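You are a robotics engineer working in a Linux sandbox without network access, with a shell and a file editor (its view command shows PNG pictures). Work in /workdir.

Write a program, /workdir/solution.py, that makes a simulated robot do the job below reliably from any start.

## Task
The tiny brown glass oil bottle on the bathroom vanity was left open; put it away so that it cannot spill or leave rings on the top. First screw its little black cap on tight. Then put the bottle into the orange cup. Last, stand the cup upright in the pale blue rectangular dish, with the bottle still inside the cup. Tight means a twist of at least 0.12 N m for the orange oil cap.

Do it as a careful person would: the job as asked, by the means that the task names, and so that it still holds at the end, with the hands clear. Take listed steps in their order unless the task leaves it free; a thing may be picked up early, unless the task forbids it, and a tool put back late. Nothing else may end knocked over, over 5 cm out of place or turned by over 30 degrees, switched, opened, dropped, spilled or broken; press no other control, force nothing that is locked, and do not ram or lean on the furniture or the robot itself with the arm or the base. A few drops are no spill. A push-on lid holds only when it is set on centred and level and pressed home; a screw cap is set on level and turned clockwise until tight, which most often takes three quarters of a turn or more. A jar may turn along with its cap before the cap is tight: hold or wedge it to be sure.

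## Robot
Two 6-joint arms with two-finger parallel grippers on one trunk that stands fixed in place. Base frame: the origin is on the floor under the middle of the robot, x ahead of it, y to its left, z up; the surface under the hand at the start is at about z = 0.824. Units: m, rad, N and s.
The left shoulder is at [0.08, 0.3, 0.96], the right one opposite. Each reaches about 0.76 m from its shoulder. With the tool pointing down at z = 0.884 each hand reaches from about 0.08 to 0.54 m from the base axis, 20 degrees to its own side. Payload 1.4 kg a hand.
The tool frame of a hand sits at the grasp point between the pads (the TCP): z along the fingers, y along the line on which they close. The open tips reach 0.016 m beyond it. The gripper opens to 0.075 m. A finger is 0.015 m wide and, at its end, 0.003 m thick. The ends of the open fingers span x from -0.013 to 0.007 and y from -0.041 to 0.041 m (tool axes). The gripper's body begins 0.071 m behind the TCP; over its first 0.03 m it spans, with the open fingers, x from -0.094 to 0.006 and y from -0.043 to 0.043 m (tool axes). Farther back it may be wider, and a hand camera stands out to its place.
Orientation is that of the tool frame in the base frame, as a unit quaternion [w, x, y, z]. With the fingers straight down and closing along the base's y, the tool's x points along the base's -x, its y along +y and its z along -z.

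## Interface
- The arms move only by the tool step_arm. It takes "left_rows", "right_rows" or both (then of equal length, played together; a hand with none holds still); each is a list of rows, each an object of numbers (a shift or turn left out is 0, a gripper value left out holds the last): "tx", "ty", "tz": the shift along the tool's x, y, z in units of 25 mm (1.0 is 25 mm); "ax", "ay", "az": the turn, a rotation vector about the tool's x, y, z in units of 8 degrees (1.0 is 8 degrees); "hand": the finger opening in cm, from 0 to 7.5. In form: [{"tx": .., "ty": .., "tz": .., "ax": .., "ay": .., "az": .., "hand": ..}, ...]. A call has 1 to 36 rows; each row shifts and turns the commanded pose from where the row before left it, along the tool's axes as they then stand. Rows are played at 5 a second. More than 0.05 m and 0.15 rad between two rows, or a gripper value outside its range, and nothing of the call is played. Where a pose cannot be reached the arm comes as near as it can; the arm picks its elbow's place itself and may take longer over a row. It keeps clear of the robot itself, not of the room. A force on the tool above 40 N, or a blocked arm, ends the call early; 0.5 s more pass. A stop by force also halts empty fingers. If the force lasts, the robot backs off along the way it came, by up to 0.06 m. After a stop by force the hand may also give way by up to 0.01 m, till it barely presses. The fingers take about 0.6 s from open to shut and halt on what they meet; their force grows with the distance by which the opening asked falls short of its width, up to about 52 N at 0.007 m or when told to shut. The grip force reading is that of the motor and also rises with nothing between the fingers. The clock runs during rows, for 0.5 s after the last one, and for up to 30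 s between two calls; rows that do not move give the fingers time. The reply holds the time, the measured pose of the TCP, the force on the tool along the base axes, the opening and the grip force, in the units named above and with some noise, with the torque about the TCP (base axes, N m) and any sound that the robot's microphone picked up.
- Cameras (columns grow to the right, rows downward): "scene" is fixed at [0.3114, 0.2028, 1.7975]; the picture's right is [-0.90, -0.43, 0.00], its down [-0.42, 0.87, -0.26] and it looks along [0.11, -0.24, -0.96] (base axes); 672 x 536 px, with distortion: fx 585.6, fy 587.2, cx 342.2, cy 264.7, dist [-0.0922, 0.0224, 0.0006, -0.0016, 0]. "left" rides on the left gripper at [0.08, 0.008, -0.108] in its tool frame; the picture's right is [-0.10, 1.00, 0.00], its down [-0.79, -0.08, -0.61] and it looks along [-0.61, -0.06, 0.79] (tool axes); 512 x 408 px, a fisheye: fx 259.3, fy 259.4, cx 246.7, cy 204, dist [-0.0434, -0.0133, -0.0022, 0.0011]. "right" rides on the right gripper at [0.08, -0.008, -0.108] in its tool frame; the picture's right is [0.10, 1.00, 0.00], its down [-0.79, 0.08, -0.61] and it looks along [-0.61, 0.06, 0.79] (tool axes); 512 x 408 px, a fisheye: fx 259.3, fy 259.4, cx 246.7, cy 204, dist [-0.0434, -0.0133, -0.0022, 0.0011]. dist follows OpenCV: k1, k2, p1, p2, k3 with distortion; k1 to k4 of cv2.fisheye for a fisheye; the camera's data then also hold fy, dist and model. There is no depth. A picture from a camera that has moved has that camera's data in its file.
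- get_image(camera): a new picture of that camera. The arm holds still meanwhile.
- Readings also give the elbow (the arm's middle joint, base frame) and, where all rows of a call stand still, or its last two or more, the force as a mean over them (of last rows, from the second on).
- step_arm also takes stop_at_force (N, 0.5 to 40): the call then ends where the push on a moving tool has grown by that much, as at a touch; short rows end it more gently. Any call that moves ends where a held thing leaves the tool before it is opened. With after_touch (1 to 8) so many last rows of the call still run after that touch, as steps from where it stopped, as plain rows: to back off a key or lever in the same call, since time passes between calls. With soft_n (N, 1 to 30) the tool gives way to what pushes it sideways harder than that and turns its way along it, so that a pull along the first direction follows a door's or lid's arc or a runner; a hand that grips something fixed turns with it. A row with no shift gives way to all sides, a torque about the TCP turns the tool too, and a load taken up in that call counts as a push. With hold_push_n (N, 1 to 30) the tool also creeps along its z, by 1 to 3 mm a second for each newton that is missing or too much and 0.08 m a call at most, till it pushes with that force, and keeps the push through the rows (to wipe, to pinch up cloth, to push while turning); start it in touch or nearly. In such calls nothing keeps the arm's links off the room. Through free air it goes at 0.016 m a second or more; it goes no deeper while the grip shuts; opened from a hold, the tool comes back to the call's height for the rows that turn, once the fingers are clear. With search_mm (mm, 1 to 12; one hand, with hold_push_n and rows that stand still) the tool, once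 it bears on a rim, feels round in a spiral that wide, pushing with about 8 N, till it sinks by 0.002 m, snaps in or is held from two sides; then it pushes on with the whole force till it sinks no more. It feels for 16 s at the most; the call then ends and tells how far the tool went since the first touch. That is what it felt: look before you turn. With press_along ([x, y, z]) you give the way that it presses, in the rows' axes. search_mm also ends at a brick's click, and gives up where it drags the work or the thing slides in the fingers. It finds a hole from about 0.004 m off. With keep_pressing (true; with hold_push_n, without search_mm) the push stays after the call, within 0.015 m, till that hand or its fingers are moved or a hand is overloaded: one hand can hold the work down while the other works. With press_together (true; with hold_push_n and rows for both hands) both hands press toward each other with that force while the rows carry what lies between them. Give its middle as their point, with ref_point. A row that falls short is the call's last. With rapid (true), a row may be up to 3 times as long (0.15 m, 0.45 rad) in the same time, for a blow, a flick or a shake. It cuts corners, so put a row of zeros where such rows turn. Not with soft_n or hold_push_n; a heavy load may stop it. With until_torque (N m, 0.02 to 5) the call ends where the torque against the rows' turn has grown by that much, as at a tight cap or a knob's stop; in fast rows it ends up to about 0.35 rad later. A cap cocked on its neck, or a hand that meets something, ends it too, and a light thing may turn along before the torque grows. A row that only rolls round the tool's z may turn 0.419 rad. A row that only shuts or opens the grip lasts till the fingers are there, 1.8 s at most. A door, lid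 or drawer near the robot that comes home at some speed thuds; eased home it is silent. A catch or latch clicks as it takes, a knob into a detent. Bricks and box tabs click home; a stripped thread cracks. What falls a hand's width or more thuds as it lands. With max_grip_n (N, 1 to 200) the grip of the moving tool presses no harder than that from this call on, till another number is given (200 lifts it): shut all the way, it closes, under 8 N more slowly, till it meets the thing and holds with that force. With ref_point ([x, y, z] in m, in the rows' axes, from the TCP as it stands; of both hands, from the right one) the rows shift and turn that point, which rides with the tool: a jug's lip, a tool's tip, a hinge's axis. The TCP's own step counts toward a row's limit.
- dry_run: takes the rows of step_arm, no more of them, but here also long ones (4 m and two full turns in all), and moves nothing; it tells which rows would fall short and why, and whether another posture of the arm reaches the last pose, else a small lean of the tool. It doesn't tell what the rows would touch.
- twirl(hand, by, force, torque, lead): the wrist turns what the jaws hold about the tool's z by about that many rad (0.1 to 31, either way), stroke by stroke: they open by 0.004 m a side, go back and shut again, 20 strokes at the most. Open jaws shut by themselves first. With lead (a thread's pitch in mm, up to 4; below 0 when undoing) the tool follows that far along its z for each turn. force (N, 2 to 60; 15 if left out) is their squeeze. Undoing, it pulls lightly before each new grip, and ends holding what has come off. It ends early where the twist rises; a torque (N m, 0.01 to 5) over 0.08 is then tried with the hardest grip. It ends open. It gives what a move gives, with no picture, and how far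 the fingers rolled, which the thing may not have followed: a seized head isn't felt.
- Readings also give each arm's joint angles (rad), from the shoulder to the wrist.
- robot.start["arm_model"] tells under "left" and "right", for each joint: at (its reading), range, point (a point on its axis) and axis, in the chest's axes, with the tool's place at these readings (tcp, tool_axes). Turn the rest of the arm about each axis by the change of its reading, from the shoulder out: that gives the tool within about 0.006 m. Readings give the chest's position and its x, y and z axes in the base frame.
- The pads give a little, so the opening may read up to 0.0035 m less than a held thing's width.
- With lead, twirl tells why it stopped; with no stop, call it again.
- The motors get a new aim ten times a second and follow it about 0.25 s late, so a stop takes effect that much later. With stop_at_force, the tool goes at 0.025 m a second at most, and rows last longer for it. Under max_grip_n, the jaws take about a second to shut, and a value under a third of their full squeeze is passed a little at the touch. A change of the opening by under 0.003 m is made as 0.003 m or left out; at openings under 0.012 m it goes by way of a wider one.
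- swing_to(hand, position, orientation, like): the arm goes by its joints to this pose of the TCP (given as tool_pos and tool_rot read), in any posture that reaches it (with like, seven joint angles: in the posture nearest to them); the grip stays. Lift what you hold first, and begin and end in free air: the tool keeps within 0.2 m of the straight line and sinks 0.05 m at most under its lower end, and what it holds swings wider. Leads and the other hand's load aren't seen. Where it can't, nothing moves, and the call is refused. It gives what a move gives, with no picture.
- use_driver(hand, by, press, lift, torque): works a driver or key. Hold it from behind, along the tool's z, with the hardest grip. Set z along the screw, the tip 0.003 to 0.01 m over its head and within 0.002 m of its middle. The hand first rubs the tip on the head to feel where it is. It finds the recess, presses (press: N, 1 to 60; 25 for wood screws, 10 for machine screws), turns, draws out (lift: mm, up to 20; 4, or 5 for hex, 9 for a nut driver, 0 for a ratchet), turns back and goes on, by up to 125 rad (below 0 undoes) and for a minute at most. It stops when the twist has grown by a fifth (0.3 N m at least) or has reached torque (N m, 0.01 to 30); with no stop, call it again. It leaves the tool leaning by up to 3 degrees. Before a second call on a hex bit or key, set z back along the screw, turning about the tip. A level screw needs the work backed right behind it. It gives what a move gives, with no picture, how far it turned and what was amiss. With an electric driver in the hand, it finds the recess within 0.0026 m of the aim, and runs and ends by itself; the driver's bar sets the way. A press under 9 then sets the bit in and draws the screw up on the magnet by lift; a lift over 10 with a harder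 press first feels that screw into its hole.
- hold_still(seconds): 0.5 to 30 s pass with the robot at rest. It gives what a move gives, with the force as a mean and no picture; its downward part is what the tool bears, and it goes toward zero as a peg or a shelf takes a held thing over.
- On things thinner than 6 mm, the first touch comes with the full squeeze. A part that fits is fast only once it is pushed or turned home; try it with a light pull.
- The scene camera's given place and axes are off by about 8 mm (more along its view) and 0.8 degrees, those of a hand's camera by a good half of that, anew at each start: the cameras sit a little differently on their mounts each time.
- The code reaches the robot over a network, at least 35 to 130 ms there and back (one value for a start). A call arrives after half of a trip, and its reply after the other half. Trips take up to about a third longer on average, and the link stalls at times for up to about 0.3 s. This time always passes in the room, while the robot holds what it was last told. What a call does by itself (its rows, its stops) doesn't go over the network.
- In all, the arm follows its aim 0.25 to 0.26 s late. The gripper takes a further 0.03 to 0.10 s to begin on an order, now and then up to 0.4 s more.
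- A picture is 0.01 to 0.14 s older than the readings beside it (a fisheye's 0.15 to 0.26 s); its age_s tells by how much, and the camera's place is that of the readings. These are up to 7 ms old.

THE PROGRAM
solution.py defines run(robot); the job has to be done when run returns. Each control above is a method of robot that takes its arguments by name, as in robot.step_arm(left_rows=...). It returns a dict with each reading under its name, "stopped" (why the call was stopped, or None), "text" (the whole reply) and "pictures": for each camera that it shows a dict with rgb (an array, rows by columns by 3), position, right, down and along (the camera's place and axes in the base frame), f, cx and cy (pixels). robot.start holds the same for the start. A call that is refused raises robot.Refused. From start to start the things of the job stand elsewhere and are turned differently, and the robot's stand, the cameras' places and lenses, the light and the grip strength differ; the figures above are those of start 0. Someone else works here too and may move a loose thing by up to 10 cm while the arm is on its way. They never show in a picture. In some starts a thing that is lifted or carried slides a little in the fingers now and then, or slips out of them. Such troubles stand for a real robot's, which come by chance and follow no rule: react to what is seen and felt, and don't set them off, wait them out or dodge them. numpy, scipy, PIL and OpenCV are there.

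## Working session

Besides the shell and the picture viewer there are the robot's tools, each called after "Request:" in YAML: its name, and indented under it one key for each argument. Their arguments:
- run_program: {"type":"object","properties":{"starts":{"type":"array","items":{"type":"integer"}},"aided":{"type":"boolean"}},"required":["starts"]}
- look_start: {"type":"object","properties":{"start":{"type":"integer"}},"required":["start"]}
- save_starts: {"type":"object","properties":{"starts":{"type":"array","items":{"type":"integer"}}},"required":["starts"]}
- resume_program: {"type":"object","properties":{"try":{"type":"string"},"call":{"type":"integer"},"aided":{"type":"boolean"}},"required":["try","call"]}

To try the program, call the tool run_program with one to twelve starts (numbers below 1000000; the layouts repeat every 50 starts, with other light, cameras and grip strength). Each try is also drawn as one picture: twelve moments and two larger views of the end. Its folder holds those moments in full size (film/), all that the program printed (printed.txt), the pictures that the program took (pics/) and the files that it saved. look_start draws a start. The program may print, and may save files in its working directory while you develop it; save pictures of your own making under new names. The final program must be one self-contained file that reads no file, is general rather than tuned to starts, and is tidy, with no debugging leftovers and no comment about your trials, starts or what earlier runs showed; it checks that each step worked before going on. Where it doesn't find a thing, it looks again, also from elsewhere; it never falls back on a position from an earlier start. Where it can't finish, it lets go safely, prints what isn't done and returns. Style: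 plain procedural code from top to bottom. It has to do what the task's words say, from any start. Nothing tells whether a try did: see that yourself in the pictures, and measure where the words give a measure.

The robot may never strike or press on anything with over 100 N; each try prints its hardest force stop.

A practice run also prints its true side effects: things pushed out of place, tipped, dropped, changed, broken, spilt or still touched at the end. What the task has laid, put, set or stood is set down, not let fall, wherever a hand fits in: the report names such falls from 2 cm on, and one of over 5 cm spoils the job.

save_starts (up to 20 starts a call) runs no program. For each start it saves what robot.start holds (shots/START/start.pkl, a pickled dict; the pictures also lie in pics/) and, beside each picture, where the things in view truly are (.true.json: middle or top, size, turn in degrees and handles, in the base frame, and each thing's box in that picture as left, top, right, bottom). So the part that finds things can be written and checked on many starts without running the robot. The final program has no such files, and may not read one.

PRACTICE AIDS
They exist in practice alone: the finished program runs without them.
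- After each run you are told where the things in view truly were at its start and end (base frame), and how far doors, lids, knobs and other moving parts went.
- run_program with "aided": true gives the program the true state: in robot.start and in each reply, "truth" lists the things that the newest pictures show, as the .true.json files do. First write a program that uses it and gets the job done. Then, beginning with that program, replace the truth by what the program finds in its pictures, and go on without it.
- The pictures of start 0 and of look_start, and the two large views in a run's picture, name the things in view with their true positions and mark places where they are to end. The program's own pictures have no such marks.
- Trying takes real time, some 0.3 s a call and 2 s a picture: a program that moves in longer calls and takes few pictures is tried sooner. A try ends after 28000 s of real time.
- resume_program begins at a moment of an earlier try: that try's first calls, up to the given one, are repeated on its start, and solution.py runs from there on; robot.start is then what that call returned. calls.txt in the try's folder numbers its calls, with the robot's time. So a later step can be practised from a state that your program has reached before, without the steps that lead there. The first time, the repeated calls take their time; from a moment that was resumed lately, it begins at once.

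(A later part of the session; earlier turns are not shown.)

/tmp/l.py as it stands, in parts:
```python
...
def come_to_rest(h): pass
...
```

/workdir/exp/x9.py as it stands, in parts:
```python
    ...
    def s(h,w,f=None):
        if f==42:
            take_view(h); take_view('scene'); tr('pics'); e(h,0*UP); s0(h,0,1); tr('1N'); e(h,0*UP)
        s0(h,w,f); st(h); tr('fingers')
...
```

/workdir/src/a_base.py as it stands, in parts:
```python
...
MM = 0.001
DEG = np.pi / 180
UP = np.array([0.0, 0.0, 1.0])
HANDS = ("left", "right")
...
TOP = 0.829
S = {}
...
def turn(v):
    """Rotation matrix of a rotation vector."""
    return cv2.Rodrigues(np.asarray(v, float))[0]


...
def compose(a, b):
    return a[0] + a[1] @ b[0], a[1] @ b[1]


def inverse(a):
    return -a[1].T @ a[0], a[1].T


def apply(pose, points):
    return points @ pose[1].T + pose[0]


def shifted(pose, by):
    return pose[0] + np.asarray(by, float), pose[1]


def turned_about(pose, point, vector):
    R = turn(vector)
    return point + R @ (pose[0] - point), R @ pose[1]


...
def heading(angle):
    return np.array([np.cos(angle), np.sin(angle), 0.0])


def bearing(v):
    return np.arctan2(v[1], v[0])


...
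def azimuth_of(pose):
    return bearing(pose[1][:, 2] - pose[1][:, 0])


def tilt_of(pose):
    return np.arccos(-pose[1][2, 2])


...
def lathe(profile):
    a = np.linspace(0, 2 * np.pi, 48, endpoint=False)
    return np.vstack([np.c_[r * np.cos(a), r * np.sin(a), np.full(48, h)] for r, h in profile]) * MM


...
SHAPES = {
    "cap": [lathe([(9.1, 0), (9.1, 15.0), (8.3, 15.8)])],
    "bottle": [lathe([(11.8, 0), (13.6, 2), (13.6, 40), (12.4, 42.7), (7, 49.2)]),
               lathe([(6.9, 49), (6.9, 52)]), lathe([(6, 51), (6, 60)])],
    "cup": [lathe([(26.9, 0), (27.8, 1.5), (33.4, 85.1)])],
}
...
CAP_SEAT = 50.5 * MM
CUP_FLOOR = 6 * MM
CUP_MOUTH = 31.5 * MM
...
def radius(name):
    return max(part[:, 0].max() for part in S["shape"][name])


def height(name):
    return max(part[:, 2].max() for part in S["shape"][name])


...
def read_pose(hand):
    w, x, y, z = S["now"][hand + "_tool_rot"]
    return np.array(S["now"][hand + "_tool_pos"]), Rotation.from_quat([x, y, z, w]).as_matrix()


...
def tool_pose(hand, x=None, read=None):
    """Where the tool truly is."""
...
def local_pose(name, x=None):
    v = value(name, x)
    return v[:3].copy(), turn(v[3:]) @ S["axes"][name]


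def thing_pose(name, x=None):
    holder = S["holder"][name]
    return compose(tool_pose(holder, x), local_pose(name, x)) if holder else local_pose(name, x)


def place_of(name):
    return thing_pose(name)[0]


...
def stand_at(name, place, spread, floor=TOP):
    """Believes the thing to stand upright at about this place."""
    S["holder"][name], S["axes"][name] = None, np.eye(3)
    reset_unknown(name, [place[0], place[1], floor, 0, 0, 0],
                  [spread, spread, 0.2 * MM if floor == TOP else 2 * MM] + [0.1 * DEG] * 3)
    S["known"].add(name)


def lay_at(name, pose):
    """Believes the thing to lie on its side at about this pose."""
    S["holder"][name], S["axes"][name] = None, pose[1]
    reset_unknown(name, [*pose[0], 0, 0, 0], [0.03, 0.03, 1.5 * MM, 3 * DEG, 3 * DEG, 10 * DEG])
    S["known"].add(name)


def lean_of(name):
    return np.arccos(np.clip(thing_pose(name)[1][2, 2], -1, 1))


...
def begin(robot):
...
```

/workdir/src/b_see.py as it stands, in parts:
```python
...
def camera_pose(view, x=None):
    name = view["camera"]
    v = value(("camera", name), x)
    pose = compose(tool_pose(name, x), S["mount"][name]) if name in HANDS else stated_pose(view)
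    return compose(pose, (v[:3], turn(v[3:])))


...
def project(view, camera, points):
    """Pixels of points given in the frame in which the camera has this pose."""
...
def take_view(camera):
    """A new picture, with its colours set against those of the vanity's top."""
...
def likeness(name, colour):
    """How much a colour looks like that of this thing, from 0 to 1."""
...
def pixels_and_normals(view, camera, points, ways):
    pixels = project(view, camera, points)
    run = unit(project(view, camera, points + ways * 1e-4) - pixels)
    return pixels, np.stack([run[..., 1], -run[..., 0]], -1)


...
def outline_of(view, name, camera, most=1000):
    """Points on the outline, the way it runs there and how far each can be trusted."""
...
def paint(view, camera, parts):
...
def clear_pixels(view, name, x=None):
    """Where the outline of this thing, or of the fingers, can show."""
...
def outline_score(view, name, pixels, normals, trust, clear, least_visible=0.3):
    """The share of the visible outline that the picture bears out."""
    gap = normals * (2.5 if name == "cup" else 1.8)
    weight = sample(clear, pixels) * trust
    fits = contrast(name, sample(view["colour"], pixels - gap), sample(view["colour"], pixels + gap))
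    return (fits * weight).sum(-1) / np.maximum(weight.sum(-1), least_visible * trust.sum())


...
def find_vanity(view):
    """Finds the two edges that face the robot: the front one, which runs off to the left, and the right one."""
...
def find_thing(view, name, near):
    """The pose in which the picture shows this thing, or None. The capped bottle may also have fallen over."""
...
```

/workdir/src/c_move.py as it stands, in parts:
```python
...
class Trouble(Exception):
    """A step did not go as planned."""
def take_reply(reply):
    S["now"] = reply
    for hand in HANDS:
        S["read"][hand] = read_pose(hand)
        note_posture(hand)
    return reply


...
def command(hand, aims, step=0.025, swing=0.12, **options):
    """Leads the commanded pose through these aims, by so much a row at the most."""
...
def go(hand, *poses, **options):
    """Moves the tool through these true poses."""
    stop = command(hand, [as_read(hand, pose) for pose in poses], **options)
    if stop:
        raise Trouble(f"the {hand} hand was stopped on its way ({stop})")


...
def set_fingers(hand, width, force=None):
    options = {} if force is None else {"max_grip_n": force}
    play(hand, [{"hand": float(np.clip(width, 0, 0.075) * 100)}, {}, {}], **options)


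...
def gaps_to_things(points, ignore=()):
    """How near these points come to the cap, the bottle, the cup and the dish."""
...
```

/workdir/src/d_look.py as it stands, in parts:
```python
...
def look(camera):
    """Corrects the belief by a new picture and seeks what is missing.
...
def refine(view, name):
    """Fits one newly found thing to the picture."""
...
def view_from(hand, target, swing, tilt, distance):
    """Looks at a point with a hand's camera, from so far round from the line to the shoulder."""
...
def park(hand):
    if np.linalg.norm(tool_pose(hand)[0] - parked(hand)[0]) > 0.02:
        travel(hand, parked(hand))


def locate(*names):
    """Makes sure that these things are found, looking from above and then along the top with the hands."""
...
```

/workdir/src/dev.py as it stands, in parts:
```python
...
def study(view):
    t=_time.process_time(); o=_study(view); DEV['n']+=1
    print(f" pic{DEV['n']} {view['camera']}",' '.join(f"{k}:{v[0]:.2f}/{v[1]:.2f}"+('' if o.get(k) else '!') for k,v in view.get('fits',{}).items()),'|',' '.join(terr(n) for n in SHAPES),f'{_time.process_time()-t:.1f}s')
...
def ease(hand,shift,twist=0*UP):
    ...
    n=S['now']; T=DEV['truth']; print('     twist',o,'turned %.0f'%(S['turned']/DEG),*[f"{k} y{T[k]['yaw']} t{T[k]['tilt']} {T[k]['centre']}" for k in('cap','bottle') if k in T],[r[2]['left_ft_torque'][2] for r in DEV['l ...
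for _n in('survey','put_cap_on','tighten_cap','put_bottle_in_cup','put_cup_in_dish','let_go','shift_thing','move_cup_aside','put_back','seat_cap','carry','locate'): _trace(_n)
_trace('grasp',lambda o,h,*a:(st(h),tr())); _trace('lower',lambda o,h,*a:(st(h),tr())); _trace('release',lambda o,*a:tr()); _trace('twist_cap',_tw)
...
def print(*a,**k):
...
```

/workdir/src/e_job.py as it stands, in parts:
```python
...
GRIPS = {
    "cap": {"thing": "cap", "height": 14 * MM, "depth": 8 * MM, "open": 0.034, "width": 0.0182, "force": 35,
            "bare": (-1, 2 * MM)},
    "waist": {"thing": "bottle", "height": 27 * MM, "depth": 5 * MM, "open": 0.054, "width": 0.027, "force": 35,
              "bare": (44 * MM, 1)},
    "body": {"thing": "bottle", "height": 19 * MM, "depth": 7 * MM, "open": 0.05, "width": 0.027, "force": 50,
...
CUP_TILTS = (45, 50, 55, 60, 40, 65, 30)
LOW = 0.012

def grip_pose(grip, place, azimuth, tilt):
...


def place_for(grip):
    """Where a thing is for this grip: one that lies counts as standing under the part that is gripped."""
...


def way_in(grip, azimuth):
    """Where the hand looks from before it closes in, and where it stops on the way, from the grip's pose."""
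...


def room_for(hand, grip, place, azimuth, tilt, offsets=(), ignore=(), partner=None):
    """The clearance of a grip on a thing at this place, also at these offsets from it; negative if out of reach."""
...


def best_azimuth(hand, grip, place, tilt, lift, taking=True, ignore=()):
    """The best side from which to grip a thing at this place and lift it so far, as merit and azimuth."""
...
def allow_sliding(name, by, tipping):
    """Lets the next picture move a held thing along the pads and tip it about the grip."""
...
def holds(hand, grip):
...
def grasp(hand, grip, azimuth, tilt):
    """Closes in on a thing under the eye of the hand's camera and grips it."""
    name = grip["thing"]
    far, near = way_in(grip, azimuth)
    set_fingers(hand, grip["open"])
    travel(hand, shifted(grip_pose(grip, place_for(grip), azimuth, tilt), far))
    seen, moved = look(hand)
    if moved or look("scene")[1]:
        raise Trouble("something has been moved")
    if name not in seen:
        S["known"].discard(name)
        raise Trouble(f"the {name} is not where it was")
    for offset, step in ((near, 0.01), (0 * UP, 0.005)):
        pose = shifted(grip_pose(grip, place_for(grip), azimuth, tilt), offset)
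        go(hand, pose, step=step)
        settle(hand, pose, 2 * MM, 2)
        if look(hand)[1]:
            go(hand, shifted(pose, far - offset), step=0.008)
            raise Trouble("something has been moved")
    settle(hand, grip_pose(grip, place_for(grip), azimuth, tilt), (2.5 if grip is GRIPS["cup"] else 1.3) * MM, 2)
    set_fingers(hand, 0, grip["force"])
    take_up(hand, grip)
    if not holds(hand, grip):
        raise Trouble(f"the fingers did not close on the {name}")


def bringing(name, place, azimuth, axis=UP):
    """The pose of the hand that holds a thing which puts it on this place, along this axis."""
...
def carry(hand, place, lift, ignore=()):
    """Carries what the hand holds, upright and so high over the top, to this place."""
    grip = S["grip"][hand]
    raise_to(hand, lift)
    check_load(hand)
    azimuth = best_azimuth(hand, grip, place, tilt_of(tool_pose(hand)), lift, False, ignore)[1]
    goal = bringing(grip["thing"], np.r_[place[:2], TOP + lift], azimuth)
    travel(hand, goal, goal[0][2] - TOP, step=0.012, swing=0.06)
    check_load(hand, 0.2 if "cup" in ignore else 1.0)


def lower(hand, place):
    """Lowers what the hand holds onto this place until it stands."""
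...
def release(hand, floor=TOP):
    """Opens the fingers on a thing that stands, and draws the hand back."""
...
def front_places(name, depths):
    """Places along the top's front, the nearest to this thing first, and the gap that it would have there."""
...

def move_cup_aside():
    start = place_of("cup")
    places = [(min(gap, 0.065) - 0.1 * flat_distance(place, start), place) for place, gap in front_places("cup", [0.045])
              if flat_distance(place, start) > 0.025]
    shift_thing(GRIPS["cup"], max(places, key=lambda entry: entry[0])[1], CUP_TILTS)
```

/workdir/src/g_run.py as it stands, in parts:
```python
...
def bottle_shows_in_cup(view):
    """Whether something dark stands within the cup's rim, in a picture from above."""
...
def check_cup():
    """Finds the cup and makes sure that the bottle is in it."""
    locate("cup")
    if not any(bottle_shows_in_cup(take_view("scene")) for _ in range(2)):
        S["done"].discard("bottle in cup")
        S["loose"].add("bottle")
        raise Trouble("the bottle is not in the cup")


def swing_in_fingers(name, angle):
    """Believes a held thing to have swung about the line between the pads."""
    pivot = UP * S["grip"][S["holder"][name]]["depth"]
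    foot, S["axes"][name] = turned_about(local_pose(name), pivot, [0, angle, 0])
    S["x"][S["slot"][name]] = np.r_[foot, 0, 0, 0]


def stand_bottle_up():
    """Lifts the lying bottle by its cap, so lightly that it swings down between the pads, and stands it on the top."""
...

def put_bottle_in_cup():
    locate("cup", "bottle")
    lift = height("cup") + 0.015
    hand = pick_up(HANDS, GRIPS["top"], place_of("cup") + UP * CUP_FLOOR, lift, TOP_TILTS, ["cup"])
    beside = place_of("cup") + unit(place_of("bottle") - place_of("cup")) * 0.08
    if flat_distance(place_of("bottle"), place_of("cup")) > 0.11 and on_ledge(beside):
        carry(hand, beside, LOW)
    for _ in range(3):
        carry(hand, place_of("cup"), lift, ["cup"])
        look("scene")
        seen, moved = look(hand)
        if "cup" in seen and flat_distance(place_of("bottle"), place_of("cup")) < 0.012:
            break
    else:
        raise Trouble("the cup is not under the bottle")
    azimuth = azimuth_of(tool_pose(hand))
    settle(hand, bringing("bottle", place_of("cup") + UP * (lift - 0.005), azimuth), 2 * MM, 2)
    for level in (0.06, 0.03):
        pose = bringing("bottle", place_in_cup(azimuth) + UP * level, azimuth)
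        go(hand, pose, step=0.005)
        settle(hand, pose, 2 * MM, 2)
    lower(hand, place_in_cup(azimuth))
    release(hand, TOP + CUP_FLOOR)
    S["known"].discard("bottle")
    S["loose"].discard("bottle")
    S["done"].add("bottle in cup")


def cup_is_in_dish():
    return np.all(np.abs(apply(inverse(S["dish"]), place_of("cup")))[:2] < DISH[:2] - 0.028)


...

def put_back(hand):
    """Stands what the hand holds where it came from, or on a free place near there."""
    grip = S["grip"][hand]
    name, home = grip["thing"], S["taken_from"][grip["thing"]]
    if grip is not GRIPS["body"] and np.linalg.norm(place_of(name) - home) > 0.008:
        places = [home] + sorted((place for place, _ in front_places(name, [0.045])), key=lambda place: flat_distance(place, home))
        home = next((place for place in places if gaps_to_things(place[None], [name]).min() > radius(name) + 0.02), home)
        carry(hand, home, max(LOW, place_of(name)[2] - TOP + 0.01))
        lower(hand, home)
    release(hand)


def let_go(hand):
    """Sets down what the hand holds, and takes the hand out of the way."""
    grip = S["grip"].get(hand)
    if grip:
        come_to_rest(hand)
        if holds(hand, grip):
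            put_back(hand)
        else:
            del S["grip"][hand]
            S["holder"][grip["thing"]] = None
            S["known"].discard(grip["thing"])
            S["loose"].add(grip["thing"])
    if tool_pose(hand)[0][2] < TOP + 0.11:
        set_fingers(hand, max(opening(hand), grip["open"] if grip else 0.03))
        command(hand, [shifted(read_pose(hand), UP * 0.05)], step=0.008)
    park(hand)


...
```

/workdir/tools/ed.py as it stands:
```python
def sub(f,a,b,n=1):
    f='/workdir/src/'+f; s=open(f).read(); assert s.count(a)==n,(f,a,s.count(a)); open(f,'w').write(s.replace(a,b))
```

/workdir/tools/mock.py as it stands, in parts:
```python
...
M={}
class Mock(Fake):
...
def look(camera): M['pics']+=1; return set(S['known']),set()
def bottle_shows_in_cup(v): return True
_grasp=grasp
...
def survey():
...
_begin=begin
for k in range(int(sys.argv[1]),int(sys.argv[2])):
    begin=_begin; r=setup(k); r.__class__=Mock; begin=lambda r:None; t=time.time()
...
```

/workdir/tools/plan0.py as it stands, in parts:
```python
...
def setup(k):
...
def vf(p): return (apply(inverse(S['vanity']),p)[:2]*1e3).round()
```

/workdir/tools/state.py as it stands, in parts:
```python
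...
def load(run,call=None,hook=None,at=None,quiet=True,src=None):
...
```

```bash
cd /workdir; cat tools/plan0.py | head -30; cat tools/off.py | head -30; ls runs | tail -32 | tr '\n' ' '
```

```text
import pickle,sys,json,time
exec(''.join(open('/workdir/src/'+f).read() for f in ('a_base.py','b_see.py','c_move.py','d_look.py','e_job.py','f_cap.py','g_run.py')))
np.set_printoptions(precision=1,suppress=True,linewidth=220)
TN={'orange oil cap':'cap','orange oil bottle':'bottle','orange cup':'cup','soap dish':'dish'}
class Fake:
    def __init__(s,k):
        s.start=pickle.load(open(f'/workdir/shots/{k}/start.pkl','rb')); s.truth={}
        for c in('scene','left','right'):
            for t in json.load(open(f'/workdir/shots/{k}/pics/000_{c}.true.json'))['things']:
                if t['name'] in TN: s.truth[TN[t['name']]]=t
    def get_image(s,camera): return s.start
def setup(k):
    r=Fake(k); begin(r); S['loose']={'cup','bottle','cap'}
    v=take_view('scene'); find_vanity(v)
    for n in('cup','bottle','cap'):
        if n in r.truth: stand_at(n,r.truth[n]['centre'],.001)
    d=r.truth['dish']; S['dish']=(np.array([*d['centre'][:2],TOP]),turn(UP*d['yaw']*DEG))
    return r
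def park_fake():
    for h in HANDS:
        p=parked(h); S['read'][h]=p; S['stance'][h]=posture(h,solve_joints(h,p),np.zeros(6))
def vf(p): return (apply(inverse(S['vanity']),p)[:2]*1e3).round()
import pickle,sys,json,time
exec(''.join(open('/workdir/src/'+f).read() for f in ('a_base.py','b_see.py','c_move.py')))
np.set_printoptions(precision=1,suppress=True,linewidth=200)
sys.path.insert(0,'/workdir/tools'); from mont import mont
TN={'orange oil cap':'cap','orange oil bottle':'bottle','orange cup':'cup','soap dish':'dish'}
class Fake:
    def __init__(s,k):
        s.start=pickle.load(open(f'/workdir/shots/{k}/start.pkl','rb')); s.truth={}
        for c in('scene','left','right'):
            for t in json.load(open(f'/workdir/shots/{k}/pics/000_{c}.true.json'))['things']:
                if t['name'] in TN: s.truth[TN[t['name']]]=t
    def get_image(s,camera): return s.start
017_start2 017_start3 017_start4 017_start5 018_start0 019_start2 020_start2 021_start1 021_start10 021_start11 021_start13 021_start14 021_start2 021_start4 021_start5 021_start6 021_start7 021_start8 021_start9 022_start10 022_start6 022_start65 022_start66 022_start67 022_start68 022_start69 022_start70 022_start71 022_start73 022_start79 022_start9 023_start79 
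```

```bash
cd /workdir; cat > /tmp/incup.py <<'E'
exec(open('/workdir/tools/plan0.py').read())
import glob
class F2:
    def __init__(s,start): s.start=start; s.r=start
    def get_image(s,camera): return s.r
def ratio(view):
    rim = place_of("cup") + lathe([(0.8 * CUP_MOUTH / MM, height("cup") / MM)])
    inside = paint(view, camera_pose(view), [rim]) > 0
    level = view["colour"].max(-1)[inside]
    return np.mean(level < 0.55 * np.percentile(level, 75))
out=[];crops=[]
for d in sorted(glob.glob('/workdir/runs/02[12]_start*')):
    log=pickle.load(open(d+'/log.pkl','rb')); r=F2(log[0][2]); begin(r); find_vanity(take_view('scene'))
    res=[]
    pics=[i for i,l in enumerate(log) if l[0]=='get_image' and l[1]['camera']=='scene']
    # first parked picture, the one before the cup is taken, the last
    cupcall=[i for i,l in enumerate(log) if l[1].get('max_grip_n')==12]
    mid=[i for i in pics if cupcall and i<cupcall[-1]][-2:-1]
    for i in [pics[0]]+mid+[pics[-1]]:
        j=max(k for k in range(i) if log[k][0]!='get_image'); take_reply(log[j][2]); r.r=log[i][2]
        S['known']=set(); v=take_view('scene')
        if i==pics[0]: find_vanity(v)
        p=find_thing(v,'cup',None)
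        if p is None: res.append(None); continue
        stand_at('cup',p[0],.03); refine(v,'cup'); res.append(round(ratio(v),3))
        u=project(v,camera_pose(v),place_of('cup')+UP*.07).astype(int); crops.append(cv2.resize(np.asarray(v['rgb'])[u[1]-30:u[1]+30,u[0]-30:u[0]+30,::-1],(120,120),interpolation=cv2.INTER_CUBIC))
    print(d[-12:],res,flush=True)
while len(crops)%12: crops.append(crops[0]*0)
cv2.imwrite('/tmp/m.png',np.vstack([np.hstack(crops[i:i+12]) for i in range(0,len(crops),12)]))
E
python3 /tmp/incup.py
```

```text
s/021_start1 [np.float64(0.0), np.float64(0.169), np.float64(0.29)]
/021_start10 [np.float64(0.0), np.float64(0.0)]
/021_start11 [np.float64(0.0), np.float64(0.173), np.float64(0.258)]
/021_start13 [np.float64(0.0), np.float64(0.193), np.float64(0.321)]
/021_start14 [np.float64(0.0), np.float64(0.167), None]
s/021_start2 [np.float64(0.0), np.float64(0.19), np.float64(0.164)]
s/021_start4 [np.float64(0.0), np.float64(0.188), np.float64(0.18)]
s/021_start5 [np.float64(0.0), np.float64(0.176), None]
s/021_start6 [np.float64(0.0), np.float64(0.0)]
s/021_start7 [np.float64(0.039), np.float64(0.278), np.float64(0.232)]
s/021_start8 [np.float64(0.0), np.float64(0.186), np.float64(0.184)]
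s/021_start9 [np.float64(0.0), np.float64(0.0)]
/022_start10 [np.float64(0.0), np.float64(0.191), np.float64(0.167)]
s/022_start6 [np.float64(0.0), np.float64(0.229), np.float64(0.203)]
/022_start65 [np.float64(0.023), np.float64(0.408), np.float64(0.209)]
/022_start66 [np.float64(0.0), np.float64(0.277), np.float64(0.26)]
/022_start67 [np.float64(0.0), np.float64(0.184), np.float64(0.169)]
/022_start68 [np.float64(0.0), np.float64(0.163), np.float64(0.198)]
/022_start69 [np.float64(0.0), np.float64(0.177), np.float64(0.205)]
/022_start70 [np.float64(0.0), np.float64(0.175), np.float64(0.267)]
/022_start71 [np.float64(0.242), np.float64(0.461), np.float64(0.313)]
/022_start73 [np.float64(0.0), np.float64(0.178), np.float64(0.254)]
/022_start79 [np.float64(0.0), np.float64(0.0)]
s/022_start9 [np.float64(0.0), np.float64(0.146), np.float64(0.201)]
```

View /tmp/m.png

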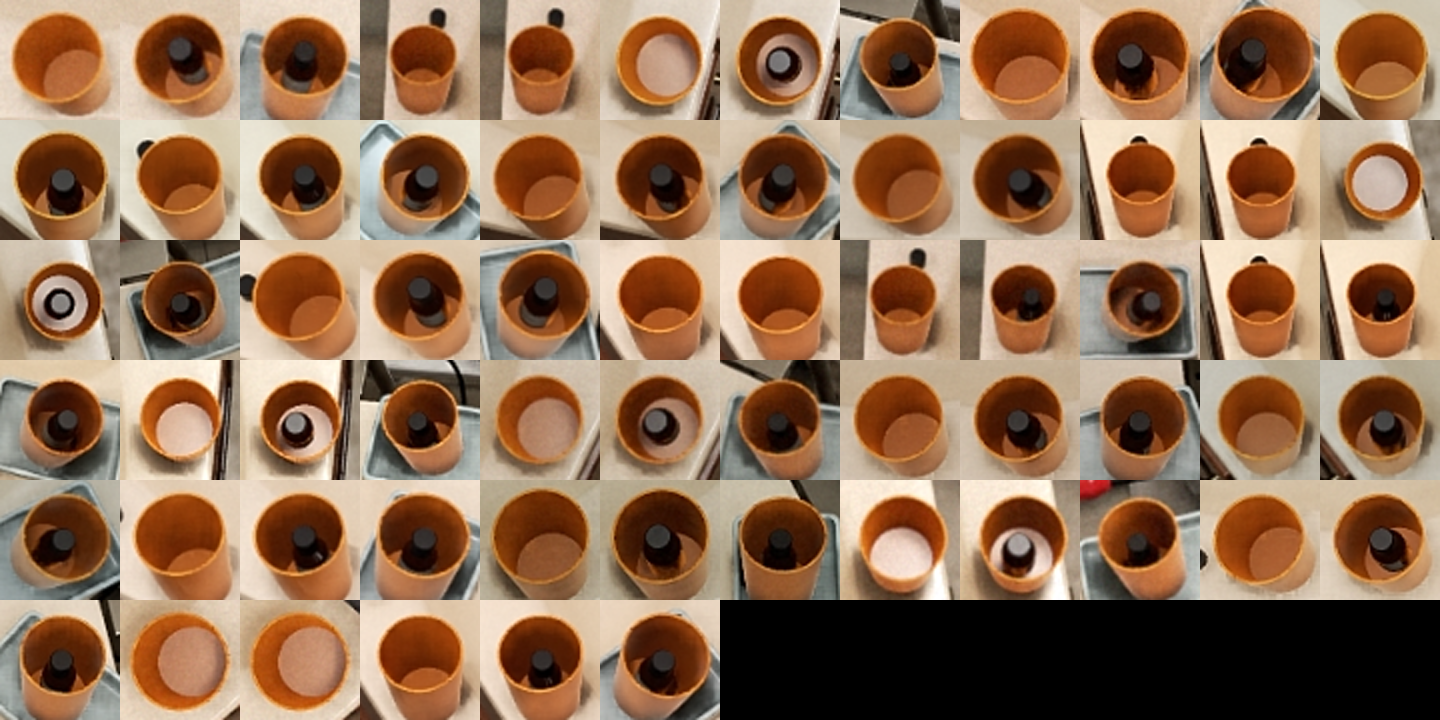

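```bash
cd /workdir; python3 - <<'E'
s=open('/tmp/incup.py').read()
s=s.replace('''    return np.mean(level < 0.55 * np.percentile(level, 75))''','''    wall = np.average(level, weights=likeness("cup", view["colour"][inside]) + 1e-6)
    return "%.2f/%.2f"%(np.percentile(level,5)/wall, np.mean(level<0.5*wall))''').replace("round(ratio(v),3)","ratio(v)")
open('/tmp/incup.py','w').write(s)
E
python3 /tmp/incup.py
```

```text
s/021_start1 ['0.83/0.00', '0.27/0.15', '0.27/0.22']
/021_start10 ['0.77/0.00', '0.74/0.00']
/021_start11 ['0.85/0.00', '0.27/0.11', '0.16/0.18']
/021_start13 ['0.77/0.00', '0.23/0.18', '0.20/0.23']
/021_start14 ['0.79/0.00', '0.26/0.16', None]
s/021_start2 ['0.82/0.00', '0.26/0.18', '0.25/0.16']
s/021_start4 ['0.81/0.00', '0.23/0.18', '0.23/0.17']
s/021_start5 ['0.80/0.00', '0.20/0.17', None]
s/021_start6 ['0.76/0.00', '0.76/0.00']
s/021_start7 ['0.95/0.00', '0.28/0.10', '0.19/0.21']
s/021_start8 ['0.84/0.00', '0.27/0.17', '0.25/0.18']
s/021_start9 ['0.78/0.00', '0.78/0.00']
/022_start10 ['0.76/0.00', '0.21/0.16', '0.36/0.14']
s/022_start6 ['0.76/0.00', '0.20/0.18', '0.28/0.18']
/022_start65 ['0.88/0.00', '0.35/0.09', '0.20/0.16']
/022_start66 ['0.91/0.00', '0.31/0.10', '0.18/0.18']
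/022_start67 ['0.78/0.00', '0.20/0.18', '0.17/0.16']
/022_start68 ['0.78/0.00', '0.21/0.16', '0.22/0.18']
/022_start69 ['0.83/0.00', '0.21/0.16', '0.23/0.17']
/022_start70 ['0.75/0.00', '0.19/0.18', '0.10/0.26']
/022_start71 ['0.84/0.00', '0.33/0.09', '0.16/0.15']
/022_start73 ['0.83/0.00', '0.24/0.17', '0.18/0.17']
/022_start79 ['0.94/0.00', '0.94/0.00']
s/022_start9 ['0.78/0.00', '0.19/0.14', '0.22/0.17']
```

```bash
cd /workdir; rm -rf src_bak5; cp -r src src_bak5; cat > /tmp/e.py <<'E'
import sys; sys.path.insert(0,'/workdir/tools')
from ed import sub
sub('a_base.py','''    return np.arccos(-pose[1][2, 2])''','''    return np.arctan2(-pose[1][2, 0], -pose[1][2, 2])''')
sub('g_run.py','''    inside = paint(view, camera_pose(view), [rim]) > 0
    level = view["colour"].max(-1)[inside]
    return np.mean(level < 0.55 * np.percentile(level, 75)) > 0.04
''','''    colours = view["colour"][paint(view, camera_pose(view), [rim]) > 0]
    wall = np.average(colours.max(1), weights=likeness("cup", colours) + 1e-6)
    return np.percentile(colours.max(1), 5) < 0.55 * wall
''')
s=open('/workdir/src/g_run.py').read()
a=s.index('def swing_in_fingers'); b=s.index('def put_bottle_in_cup')
s=s[:a]+'''def see_swing(hand):
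    """Sees how far the bottle has swung down about the line between the pads."""
    come_to_rest(hand)
    view, start, tool = take_view(hand), local_pose("bottle"), tool_pose(hand)
    clear, pivot = clear_pixels(view, "bottle"), UP * S["grip"][hand]["depth"]
    way = np.sign(np.cross(start[1][:, 2], UP @ tool[1])[1])
    poses, scores = [turned_about(start, pivot, [0, way * angle, 0]) for angle in np.arange(0, 91, 3) * DEG], []
    for pose in poses:
        camera = compose(inverse(compose(tool, pose)), camera_pose(view))
        points, ways, trust = outline_of(view, "bottle", camera)
        scores.append(outline_score(view, "bottle", *pixels_and_normals(view, camera, points, ways), trust, clear))
    foot, S["axes"]["bottle"] = poses[np.argmax(scores)]
    S["x"][S["slot"]["bottle"]] = np.r_[foot, 0, 0, 0]
    allow_sliding("bottle", 2 * MM, 10 * DEG)
    study(view)


def stand_bottle_up():
    """Lifts the lying bottle by its cap, so lightly that it swings down between the pads, and stands it on the top."""
    grip, (foot, axes) = GRIPS["swivel"], thing_pose("bottle")
    edge, cap = foot - UP * radius("bottle"), apply((foot, axes), UP * grip["height"])
    arc = [turned_about((cap, axes), edge, np.cross(axes[:, 2], UP) * angle)[0] - cap + UP * 0.004 * angle
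           for angle in np.linspace(0, np.pi / 2, 7)[1:]]
    plans = ((hand, bearing(way * axes[:, 2]), tilt * DEG) for way, tilt in SWIVEL_WAYS for hand in HANDS)
    hand, azimuth, tilt = next((plan for plan in plans if room_for(
        plan[0], grip, place_for(grip), *plan[1:], way_in(grip, plan[1]) + arc[1::2]) > 0.005), (None, 0, 0))
    if not hand:
        raise Trouble("the bottle lies out of reach")
    grasp(hand, grip, azimuth, tilt)
    start = tool_pose(hand)
    go(hand, *[shifted(start, offset) for offset in arc], step=0.006)
    ease(hand, 0 * UP)
    set_fingers(hand, 0, GRIPS["top"]["force"])
    see_swing(hand)
    other = HANDS[hand == "left"]
    view_from(other, place_of("bottle") + UP * 0.02, 0, 45, 0.24)
    park(other)
    set_down(hand, [])
    look(hand)
    park(hand)


'''+s[b:]
open('/workdir/src/g_run.py','w').write(s)
sub('g_run.py','''    locate("cup", "bottle")
    lift = height("cup") + 0.015
''','''    locate("cup")
    if not bottle_shows_in_cup(take_view("scene")):
        locate("bottle")
        if lean_of("bottle") > 30 * DEG:
            stand_bottle_up()
            raise Trouble("the bottle had fallen over")
        bring_bottle_into_cup()
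    S["known"].discard("bottle")
    S["loose"].discard("bottle")
    S["done"].add("bottle in cup")


def bring_bottle_into_cup():
    lift = height("cup") + 0.015
''')
sub('g_run.py','''    release(hand, TOP + CUP_FLOOR)
    S["known"].discard("bottle")
    S["loose"].discard("bottle")
    S["done"].add("bottle in cup")
''','''    release(hand, TOP + CUP_FLOOR)
''')
s=open('/workdir/src/g_run.py').read()
a=s.index('def put_bottle_in_cup'); b=s.index('def bring_bottle_into_cup'); c=s.index('def cup_is_in_dish')
s=s[:a]+s[b:c]+s[a:b]+s[c:]
a=s.index('def put_back'); b=s.index('def let_go')
s=s[:a]+s[b:]
open('/workdir/src/g_run.py','w').write(s)
sub('g_run.py','''        if holds(hand, grip):
            put_back(hand)
        else:
''','''        home = S["taken_from"][grip["thing"]]
        if holds(hand, grip) and (grip is GRIPS["body"] or np.linalg.norm(place_of(grip["thing"]) - home) < 0.008):
            release(hand)
        elif holds(hand, grip):
            set_down(hand, [home])
        else:
''')
sub('e_job.py','''def move_cup_aside():''','''def set_down(hand, wishes):
    """Stands what the hand holds on the first free one of these places, or else along the front."""
    grip = S["grip"][hand]
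    name = grip["thing"]
    tilt = tilt_of(bringing(name, place_of(name), azimuth_of(tool_pose(hand))))
    for place in wishes + [place for depth in (0.045, 0.03) for place, _ in front_places(name, [depth])]:
        if (abs(place[2] - TOP) < 0.005 and gaps_to_things(place[None], [name]).min() > radius(name) + 0.02
                and best_azimuth(hand, grip, place, tilt, LOW, False)[0] > -1):
            carry(hand, place, max(LOW, place_of(name)[2] - TOP + 0.01))
            lower(hand, place)
            break
    else:
        lowest = apply(thing_pose(name), S["shape"][name][0])[:, 2].min()
        command(hand, [shifted(read_pose(hand), UP * (TOP - lowest))], step=0.005)
    release(hand)


def move_cup_aside():''')
sub('e_job.py','''    azimuth = best_azimuth(hand, grip, place, tilt_of(tool_pose(hand)), lift, False, ignore)[1]
''','''    tilt = tilt_of(bringing(grip["thing"], place, azimuth_of(tool_pose(hand))))
    azimuth = best_azimuth(hand, grip, place, tilt, lift, False, ignore)[1]
''')
sub('e_job.py','''    far, near = way_in(grip, azimuth)
    set_fingers(hand, grip["open"])
''','''    far, near = way_in(grip, azimuth)
    if hand in S["grip"]:
        raise Trouble(f"the {hand} hand is not free")
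    set_fingers(hand, grip["open"])
''')
sub('e_job.py','''LOW = 0.012''','''SWIVEL_WAYS = ((1, 25), (-1, 50), (1, 15), (-1, 40), (1, 35), (-1, 60), (-1, 30), (1, 45))
LOW = 0.012''')
sub('dev.py',"'put_back',","'set_down','stand_bottle_up','see_swing',")
E
python3 /tmp/e.py; sed -n '/^def bring_bottle_into_cup/,/^def cup_is_in_dish/p' src/g_run.py
```

```text
def bring_bottle_into_cup():
    lift = height("cup") + 0.015
    hand = pick_up(HANDS, GRIPS["top"], place_of("cup") + UP * CUP_FLOOR, lift, TOP_TILTS, ["cup"])
    beside = place_of("cup") + unit(place_of("bottle") - place_of("cup")) * 0.08
    if flat_distance(place_of("bottle"), place_of("cup")) > 0.11 and on_ledge(beside):
        carry(hand, beside, LOW)
    for _ in range(3):
        carry(hand, place_of("cup"), lift, ["cup"])
        look("scene")
        seen, moved = look(hand)
        if "cup" in seen and flat_distance(place_of("bottle"), place_of("cup")) < 0.012:
            break
    else:
        raise Trouble("the cup is not under the bottle")
    azimuth = azimuth_of(tool_pose(hand))
    settle(hand, bringing("bottle", place_of("cup") + UP * (lift - 0.005), azimuth), 2 * MM, 2)
    for level in (0.06, 0.03):
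        pose = bringing("bottle", place_in_cup(azimuth) + UP * level, azimuth)
        go(hand, pose, step=0.005)
        settle(hand, pose, 2 * MM, 2)
    lower(hand, place_in_cup(azimuth))
    release(hand, TOP + CUP_FLOOR)


def put_bottle_in_cup():
    locate("cup")
    if not bottle_shows_in_cup(take_view("scene")):
        locate("bottle")
        if lean_of("bottle") > 30 * DEG:
            stand_bottle_up()
            raise Trouble("the bottle had fallen over")
        bring_bottle_into_cup()
    S["known"].discard("bottle")
    S["loose"].discard("bottle")
    S["done"].add("bottle in cup")


def cup_is_in_dish():
```

```bash
cd /workdir; cat > /tmp/e.py <<'E'
import sys; sys.path.insert(0,'/workdir/tools')
from ed import sub
sub('g_run.py','''            stand_bottle_up()
            raise Trouble("the bottle had fallen over")
''','''            stand_bottle_up()
''')
sub('g_run.py','''    set_down(hand, [])
    look(hand)
    park(hand)
''','''    set_down(hand, [])
    look(hand)
    locate("cup", "bottle")
    if lean_of("bottle") > 30 * DEG:
        raise Trouble("the bottle does not stand")
''')
E
python3 /tmp/e.py
python3 - <<'E'
s=open('/workdir/tools/mock.py').read()
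s=s.replace("def bottle_shows_in_cup(v): return True","def bottle_shows_in_cup(v): return 'bottle in cup' in S['done']")
open('/workdir/tools/mock.py','w').write(s)
E
(timeout 560 python3 tools/mock.py 0 15 > /tmp/m1.txt 2>&1 &  timeout 560 python3 tools/mock.py 15 30 > /tmp/m2.txt 2>&1; wait); cat /tmp/m1.txt /tmp/m2.txt | grep -v '^done' | cut -c1-200
```

```text
0 117 calls 44 pics 264s r:waist/40 [0] r:body/88 l:cap/30 [14] l:top/25 [0] [0] r:cup/45 [0] [0] 6s
1 117 calls 44 pics 266s r:waist/40 [0] r:body/88 l:cap/40 [15] l:top/25 [0] [0] r:cup/45 [0] [0] 7s
2 120 calls 43 pics 265s l:cup/45 [0] r:body/88 l:cap/40 [15] (l care 0.8) l:top/30 [0] l:cup/45 [0] [0] 3s
3 127 calls 44 pics 272s r:waist/40 [0] r:body/88 l:cap/45 [15] l:top/35 [0] [0] r:cup/50 [0] [0] 4s
4 127 calls 44 pics 275s r:waist/40 [0] r:body/88 l:cap/55 [16] (l care 0.7) l:top/40 [0] [0] l:cup/45 [0] [0] 13s
5 117 calls 44 pics 271s r:waist/40 [0] r:body/88 l:cap/55 [16] l:top/30 [0] [0] l:cup/50 [0] [0] 5s
6 117 calls 44 pics 270s r:waist/40 [0] r:body/88 l:cap/55 [16] l:top/35 [0] [0] l:cup/45 [0] [0] 4s
7 117 calls 44 pics 266s l:waist/40 [0] r:body/88 l:cap/40 [15] l:top/25 [0] [0] r:cup/45 [0] [0] 8s
8 117 calls 45 pics 265s l:cup/45 [0] r:body/88 l:cap/40 [15] l:top/30 [0] [0] l:cup/45 [0] [0] 4s
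9 103 calls 35 pics 241s r:body/88 l:cap/40 [15] (l care 0.7) l:top/30 [0] l:cup/45 [0] [0] 3s
10 125 calls 37 pics 272s r:body/88 l:cap/55 [16] (l care 0.8) l:top/30 [0] [0] l:cup/45 [0] [0] 4s
11 105 calls 37 pics 247s r:body/88 l:cap/55 [16] l:top/30 [0] [0] l:cup/50 [0] [0] 3s
12 105 calls 37 pics 242s r:body/88 l:cap/40 [15] l:top/25 [0] [0] r:cup/45 [0] [0] 2s
13 103 calls 35 pics 243s r:body/88 l:cap/40 [15] r:top/40 [0] r:cup/45 [0] [0] 2s
14 125 calls 42 pics 270s r:waist/40 [0] r:body/88 l:cap/45 [15] (l care 0.7) l:top/30 [0] r:cup/45 [0] [0] 9s
15 105 calls 37 pics 242s r:body/88 l:cap/40 [15] l:top/25 [0] [0] r:cup/45 [0] [0] 3s
16 103 calls 35 pics 242s r:body/88 l:cap/40 [15] l:top/25 [0] r:cup/45 [0] [0] 3s
17 105 calls 37 pics 244s r:body/88 l:cap/40 [15] l:top/30 [0] [0] r:cup/45 [0] [0] 2s
18 115 calls 42 pics 264s r:waist/40 [0] r:body/88 l:cap/40 [15] l:top/25 [0] r:cup/45 [0] [0] 4s
19 105 calls 37 pics 247s r:body/88 l:cap/55 [16] l:top/30 [0] [0] l:cup/45 [0] [0] 3s
20 115 calls 42 pics 264s r:waist/40 [0] r:body/88 l:cap/40 [15] l:top/25 [0] r:cup/45 [0] [0] 3s
21 137 calls 44 pics 290s r:waist/40 [0] r:body/88 l:cap/40 [15] (l care 0.8) l:top/30 [0] [0] r:cup/45 [0] [0] 28s
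22 117 calls 44 pics 269s l:waist/40 [0] r:body/88 l:cap/40 [15] l:top/30 [0] [0] l:cup/45 [0] [0] 8s
23 129 calls 52 pics 288s l:cup/45 [0] r:waist/40 [0] r:body/88 l:cap/40 [15] l:top/30 [0] [0] l:cup/45 [0] [0] 5s
24 105 calls 37 pics 248s r:body/88 l:cap/55 [16] l:top/30 [0] [0] l:cup/45 [0] [0] 3s
25 105 calls 37 pics 245s r:body/88 l:cap/40 [15] l:top/25 [0] [0] l:cup/45 [0] [0] 3s
26 142 calls 44 pics 292s r:waist/40 [0] r:body/88 l:cap/55 [16] (l care 0.8) l:top/35 [0] [0] l:cup/45 [0] [0] 7s
27 105 calls 37 pics 246s r:body/88 l:cap/50 [16] l:top/30 [0] [0] l:cup/50 [0] [0] 4s
28 117 calls 45 pics 265s l:cup/45 [0] r:body/88 l:cap/40 [15] l:top/30 [0] [0] l:cup/45 [0] [0] 4s
29 113 calls 35 pics 248s r:body/88 l:cap/40 [15] (l care 0.7) l:top/35 [0] r:cup/45 [0] [0] 3s
```

```bash
cd /workdir; python3 - <<'E'
s=open('/workdir/tools/mock.py').read()
a=s.index('for k in range(int(sys.argv[1])')
s=s[:a]+'''
def see_swing(hand):
    start,tool=local_pose("bottle"),tool_pose(hand); way=np.sign(np.cross(start[1][:, 2], UP @ tool[1])[1])
    foot,S["axes"]["bottle"]=turned_about(start,UP*.009,[0,way*M['swing']*DEG,0]); S["x"][S["slot"]["bottle"]]=np.r_[foot,0,0,0]
    M['log'].append('lean %.0f'%(lean_of('bottle')/DEG))
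_lower=lower
def lower(h,p): M['log'].append('lower tilt %.0f'%(tilt_of(tool_pose(h))/DEG)); _lower(h,p)
_step=Mock.step_arm
def step(s,**k):
    g=dict(S['grip']); S['grip']={h:v for h,v in g.items() if v is not GRIPS['swivel']}; r=_step(s,**k); S['grip']=g; return r
Mock.step_arm=step
rng=np.random.default_rng(int(sys.argv[1]))
for k in range(int(sys.argv[1]),int(sys.argv[2])):
    r=setup(k%30); r.__class__=Mock; t=time.time()
    for h in HANDS: S['x'][S['slot']['sag',h]]=0
    M.clear(); M.update(cmd={h:read_pose(h) for h in HANDS},calls=0,t=0,pics=0,log=[],swing=rng.choice([41,41,30,60]))
    survey(); S['known'].discard('cap'); S['loose'].discard('cap'); S['done']|={'cap on','cap tight'}
    S["shape"]["bottle"] = SHAPES["bottle"][:1] + [SHAPES["cap"][0] + UP * CAP_SEAT]
    while True:
        c=apply(S['vanity'],np.array([rng.uniform(.025,.07),rng.uniform(.12,.36),.0136])); a=rng.uniform(0,2*np.pi)
        if gaps_to_things(c[None],['bottle']).min()>.035: break
    lay_at('bottle',(c-heading(a)*.028,turn(UP*a)@turn([0,np.pi/2,0])))
    try: stand_bottle_up(); res='ok'
    except Trouble as e: res=str(e)
    print(k,vf(c),'dir %.0f'%((a/DEG+180)%360-180),res,' '.join(M['log']),f'{time.time()-t:.0f}s',flush=True)
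'''
open('/workdir/tools/mocklie.py','w').write(s)
E
(timeout 560 python3 tools/mocklie.py 0 20 > /tmp/m1.txt 2>&1 &  timeout 560 python3 tools/mocklie.py 20 40 > /tmp/m2.txt 2>&1; wait); cat /tmp/m1.txt /tmp/m2.txt | cut -c1-160
```

```text
0 [ 37. 130.] dir 6 ok l:swivel/25 lean 30 [0] lower tilt 54 0s
1 [ 58. 250.] dir -23 the bottle lies out of reach  0s
2 [ 58. 162.] dir -49 ok l:swivel/25 lean 49 [0] lower tilt 68 0s
   UNREACHABLE left
3 [ 49. 192.] dir 152 the left hand was stopped on its way (out of reach) l:swivel/50 lean 30 [0] lower tilt 21 0s
4 [ 53. 212.] dir -1 ok l:swivel/35 lean 49 [0] lower tilt 78 0s
5 [ 69. 285.] dir -126 the bottle lies out of reach  0s
6 [ 43. 152.] dir -100 ok l:swivel/25 lean 30 [0] lower tilt 54 0s
   UNREACHABLE left
7 [ 65. 344.] dir 129 the left hand was stopped on its way (out of reach) l:swivel/50 lean 60 [46v] (l care 0.7) 1s
   UNREACHABLE left
8 [ 39. 263.] dir 122 the left hand was stopped on its way (out of reach) l:swivel/50 lean 60 [46v] 1s
9 [ 53. 140.] dir -60 ok l:swivel/25 lean 60 [0] lower tilt 75 0s
   UNREACHABLE left
10 [ 40. 156.] dir 162 the left hand was stopped on its way (out of reach) l:swivel/50 lean 49 [0] lower tilt 7 1s
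11 [ 61. 175.] dir 19 ok l:swivel/25 lean 30 [0] lower tilt 54 0s
12 [ 34. 142.] dir -151 ok l:swivel/50 lean 60 1s
13 [ 53. 343.] dir 159 the bottle lies out of reach  0s
14 [ 70. 348.] dir 166 the bottle lies out of reach  0s
15 [ 57. 344.] dir 41 the bottle lies out of reach  0s
16 [ 67. 352.] dir 5 the bottle lies out of reach  0s
17 [ 62. 235.] dir 84 the bottle lies out of reach  0s
18 [ 67. 184.] dir -166 ok l:swivel/50 lean 30 [0] lower tilt 21 0s
19 [ 58. 267.] dir 10 ok l:swivel/45 lean 30 [0] lower tilt 74 0s
20 [ 46. 149.] dir -172 ok l:swivel/50 lean 30 [0] lower tilt 21 0s
21 [ 43. 137.] dir 36 ok r:swivel/25 lean 49 [0] lower tilt 68 0s
   UNREACHABLE right
22 [ 56. 228.] dir -130 the right hand was stopped on its way (out of reach) r:swivel/50 lean 60 [0] lower tilt 0 1s
23 [ 37. 192.] dir 26 ok l:swivel/25 lean 30 [0] lower tilt 54 0s
   UNREACHABLE left
24 [ 40. 141.] dir 168 the left hand was stopped on its way (out of reach) l:swivel/50 lean 49 [0] lower tilt 7 0s
25 [ 32. 211.] dir 93 the bottle lies out of reach  0s
26 [ 49. 173.] dir -68 ok l:swivel/35 lean 49 [0] lower tilt 78 0s
   UNREACHABLE left
27 [ 30. 223.] dir -132 the left hand was stopped on its way (out of reach) l:swivel/50 lean 60 [46v] 1s
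28 [ 45. 193.] dir 14 ok l:swivel/25 lean 49 [0] lower tilt 68 0s
29 [ 36. 198.] dir -153 ok l:swivel/50 lean 60 2s
   UNREACHABLE left
30 [ 67. 168.] dir -169 the left hand was stopped on its way (out of reach) l:swivel/50 lean 49 [0] 0s
31 [ 41. 206.] dir -32 ok l:swivel/25 lean 49 [0] lower tilt 68 0s
32 [ 52. 187.] dir 56 ok r:swivel/25 (r care 0.8) lean 60 [0] lower tilt 75 1s
   UNREACHABLE left
33 [ 46. 161.] dir 179 the left hand was stopped on its way (out of reach) l:swivel/50 lean 30 [0] lower tilt 21 0s
34 [ 26. 248.] dir 141 ok l:swivel/50 lean 60 1s
   UNREACHABLE left
35 [ 70. 210.] dir -168 the left hand was stopped on its way (out of reach) l:swivel/50 lean 49 [0] lower tilt 7 1s
36 [ 60. 211.] dir 93 ok l:swivel/50 lean 30 [0] lower tilt 21 0s
37 [ 40. 341.] dir -47 ok l:swivel/35 lean 49 [0] lower tilt 78 0s
38 [ 40. 245.] dir 44 ok l:swivel/25 lean 49 [0] lower tilt 68 0s
39 [ 34. 163.] dir 86 ok r:swivel/25 (r care 0.8) lean 60 [0] lower tilt 75 1s
```

```bash
cd /workdir; cat > /tmp/e.py <<'E'
import sys; sys.path.insert(0,'/workdir/tools')
from ed import sub
s=open('/workdir/src/g_run.py').read()
a=s.index('def stand_bottle_up'); b=s.index('    ease(hand, 0 * UP)\n    set_fingers(hand, 0, GRIPS["top"]["force"])')
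s=s[:a]+'''def plan_swivel():
    """A hand that can lift the lying bottle's cap in an arc over its foot; its azimuth, and its places and tilts."""
    grip, (foot, axes) = GRIPS["swivel"], thing_pose("bottle")
    edge, cap = foot - UP * radius("bottle"), apply((foot, axes), UP * grip["height"])
    arc = [turned_about((cap, axes), edge, np.cross(axes[:, 2], UP) * angle)[0] + UP * (0.004 * angle - grip["height"])
           for angle in np.linspace(0, np.pi / 2, 7)]
    for way, first, last in ((1, 25, 25), (-1, 40, 70), (1, 15, 15), (1, 35, 25), (-1, 50, 70), (-1, 30, 65), (1, 45, 35)):
        azimuth, stages = bearing(way * axes[:, 2]), list(zip(arc, np.linspace(first, last, 7) * DEG))
        for hand in HANDS:
            if all(room_for(hand, grip, place, azimuth, tilt, way_in(grip, azimuth) if i == 0 else []) > 0.005
                   for i, (place, tilt) in enumerate(stages)):
                return hand, azimuth, stages
    raise Trouble("the bottle lies out of reach")


def stand_bottle_up():
    """Lifts the lying bottle by its cap, so lightly that it swings down between the pads, and stands it on the top."""
    grip = GRIPS["swivel"]
    hand, azimuth, stages = plan_swivel()
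    grasp(hand, grip, azimuth, stages[0][1])
    miss = place_for(grip) - stages[0][0]
    go(hand, *[grip_pose(grip, place + miss, azimuth, tilt) for place, tilt in stages[1:]], step=0.006, swing=0.06)
'''+s[b:]
open('/workdir/src/g_run.py','w').write(s)
sub('e_job.py','''SWIVEL_WAYS = ((1, 25), (-1, 50), (1, 15), (-1, 40), (1, 35), (-1, 60), (-1, 30), (1, 45))
''','')
sub('e_job.py','''                and best_azimuth(hand, grip, place, tilt, LOW, False)[0] > -1):''','''                and best_azimuth(hand, grip, place, tilt, LOW)[0] > -1):''')
E
python3 /tmp/e.py
python3 - <<'E'
s=open('/workdir/tools/mocklie.py').read()
s=s.replace('''way*M['swing']*DEG,0]); S["x"]''','''way*(lean_of('bottle')-(90-M['swing'])*DEG),0]); S["x"]''')
open('/workdir/tools/mocklie.py','w').write(s)
E
(timeout 560 python3 tools/mocklie.py 0 20 > /tmp/m1.txt 2>&1 &  timeout 560 python3 tools/mocklie.py 20 40 > /tmp/m2.txt 2>&1; wait); cat /tmp/m1.txt /tmp/m2.txt | cut -c1-160 | grep -v ' ok .*lower'
```

```text
1 [ 58. 250.] dir -23 the bottle lies out of reach  0s
5 [ 69. 285.] dir -126 the bottle lies out of reach  0s
   UNREACHABLE left
8 [ 39. 263.] dir 122 the left hand was stopped on its way (out of reach) l:swivel/40 lean 60 [0] lower tilt 20 0s
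   UNREACHABLE left
12 [ 34. 142.] dir -151 the left hand was stopped on its way (out of reach) l:swivel/40 lean 60 [0] lower tilt 20 0s
13 [ 53. 343.] dir 159 the bottle lies out of reach  0s
14 [ 70. 348.] dir 166 the bottle lies out of reach  0s
15 [ 57. 344.] dir 41 the bottle lies out of reach  0s
16 [ 67. 352.] dir 5 the bottle lies out of reach  0s
17 [ 62. 235.] dir 84 the bottle lies out of reach  0s
   UNREACHABLE right
22 [ 56. 228.] dir -130 the right hand was stopped on its way (out of reach) r:swivel/40 lean 60 [0] lower tilt 20 0s
25 [ 32. 211.] dir 93 the bottle lies out of reach  0s
   UNREACHABLE left
27 [ 30. 223.] dir -132 the left hand was stopped on its way (out of reach) l:swivel/40 lean 60 [0] lower tilt 20 0s
   UNREACHABLE left
29 [ 36. 198.] dir -153 the left hand was stopped on its way (out of reach) l:swivel/40 lean 60 [0] lower tilt 20 0s
   UNREACHABLE left
34 [ 26. 248.] dir 141 the left hand was stopped on its way (out of reach) l:swivel/40 lean 60 [0] lower tilt 20 1s
```

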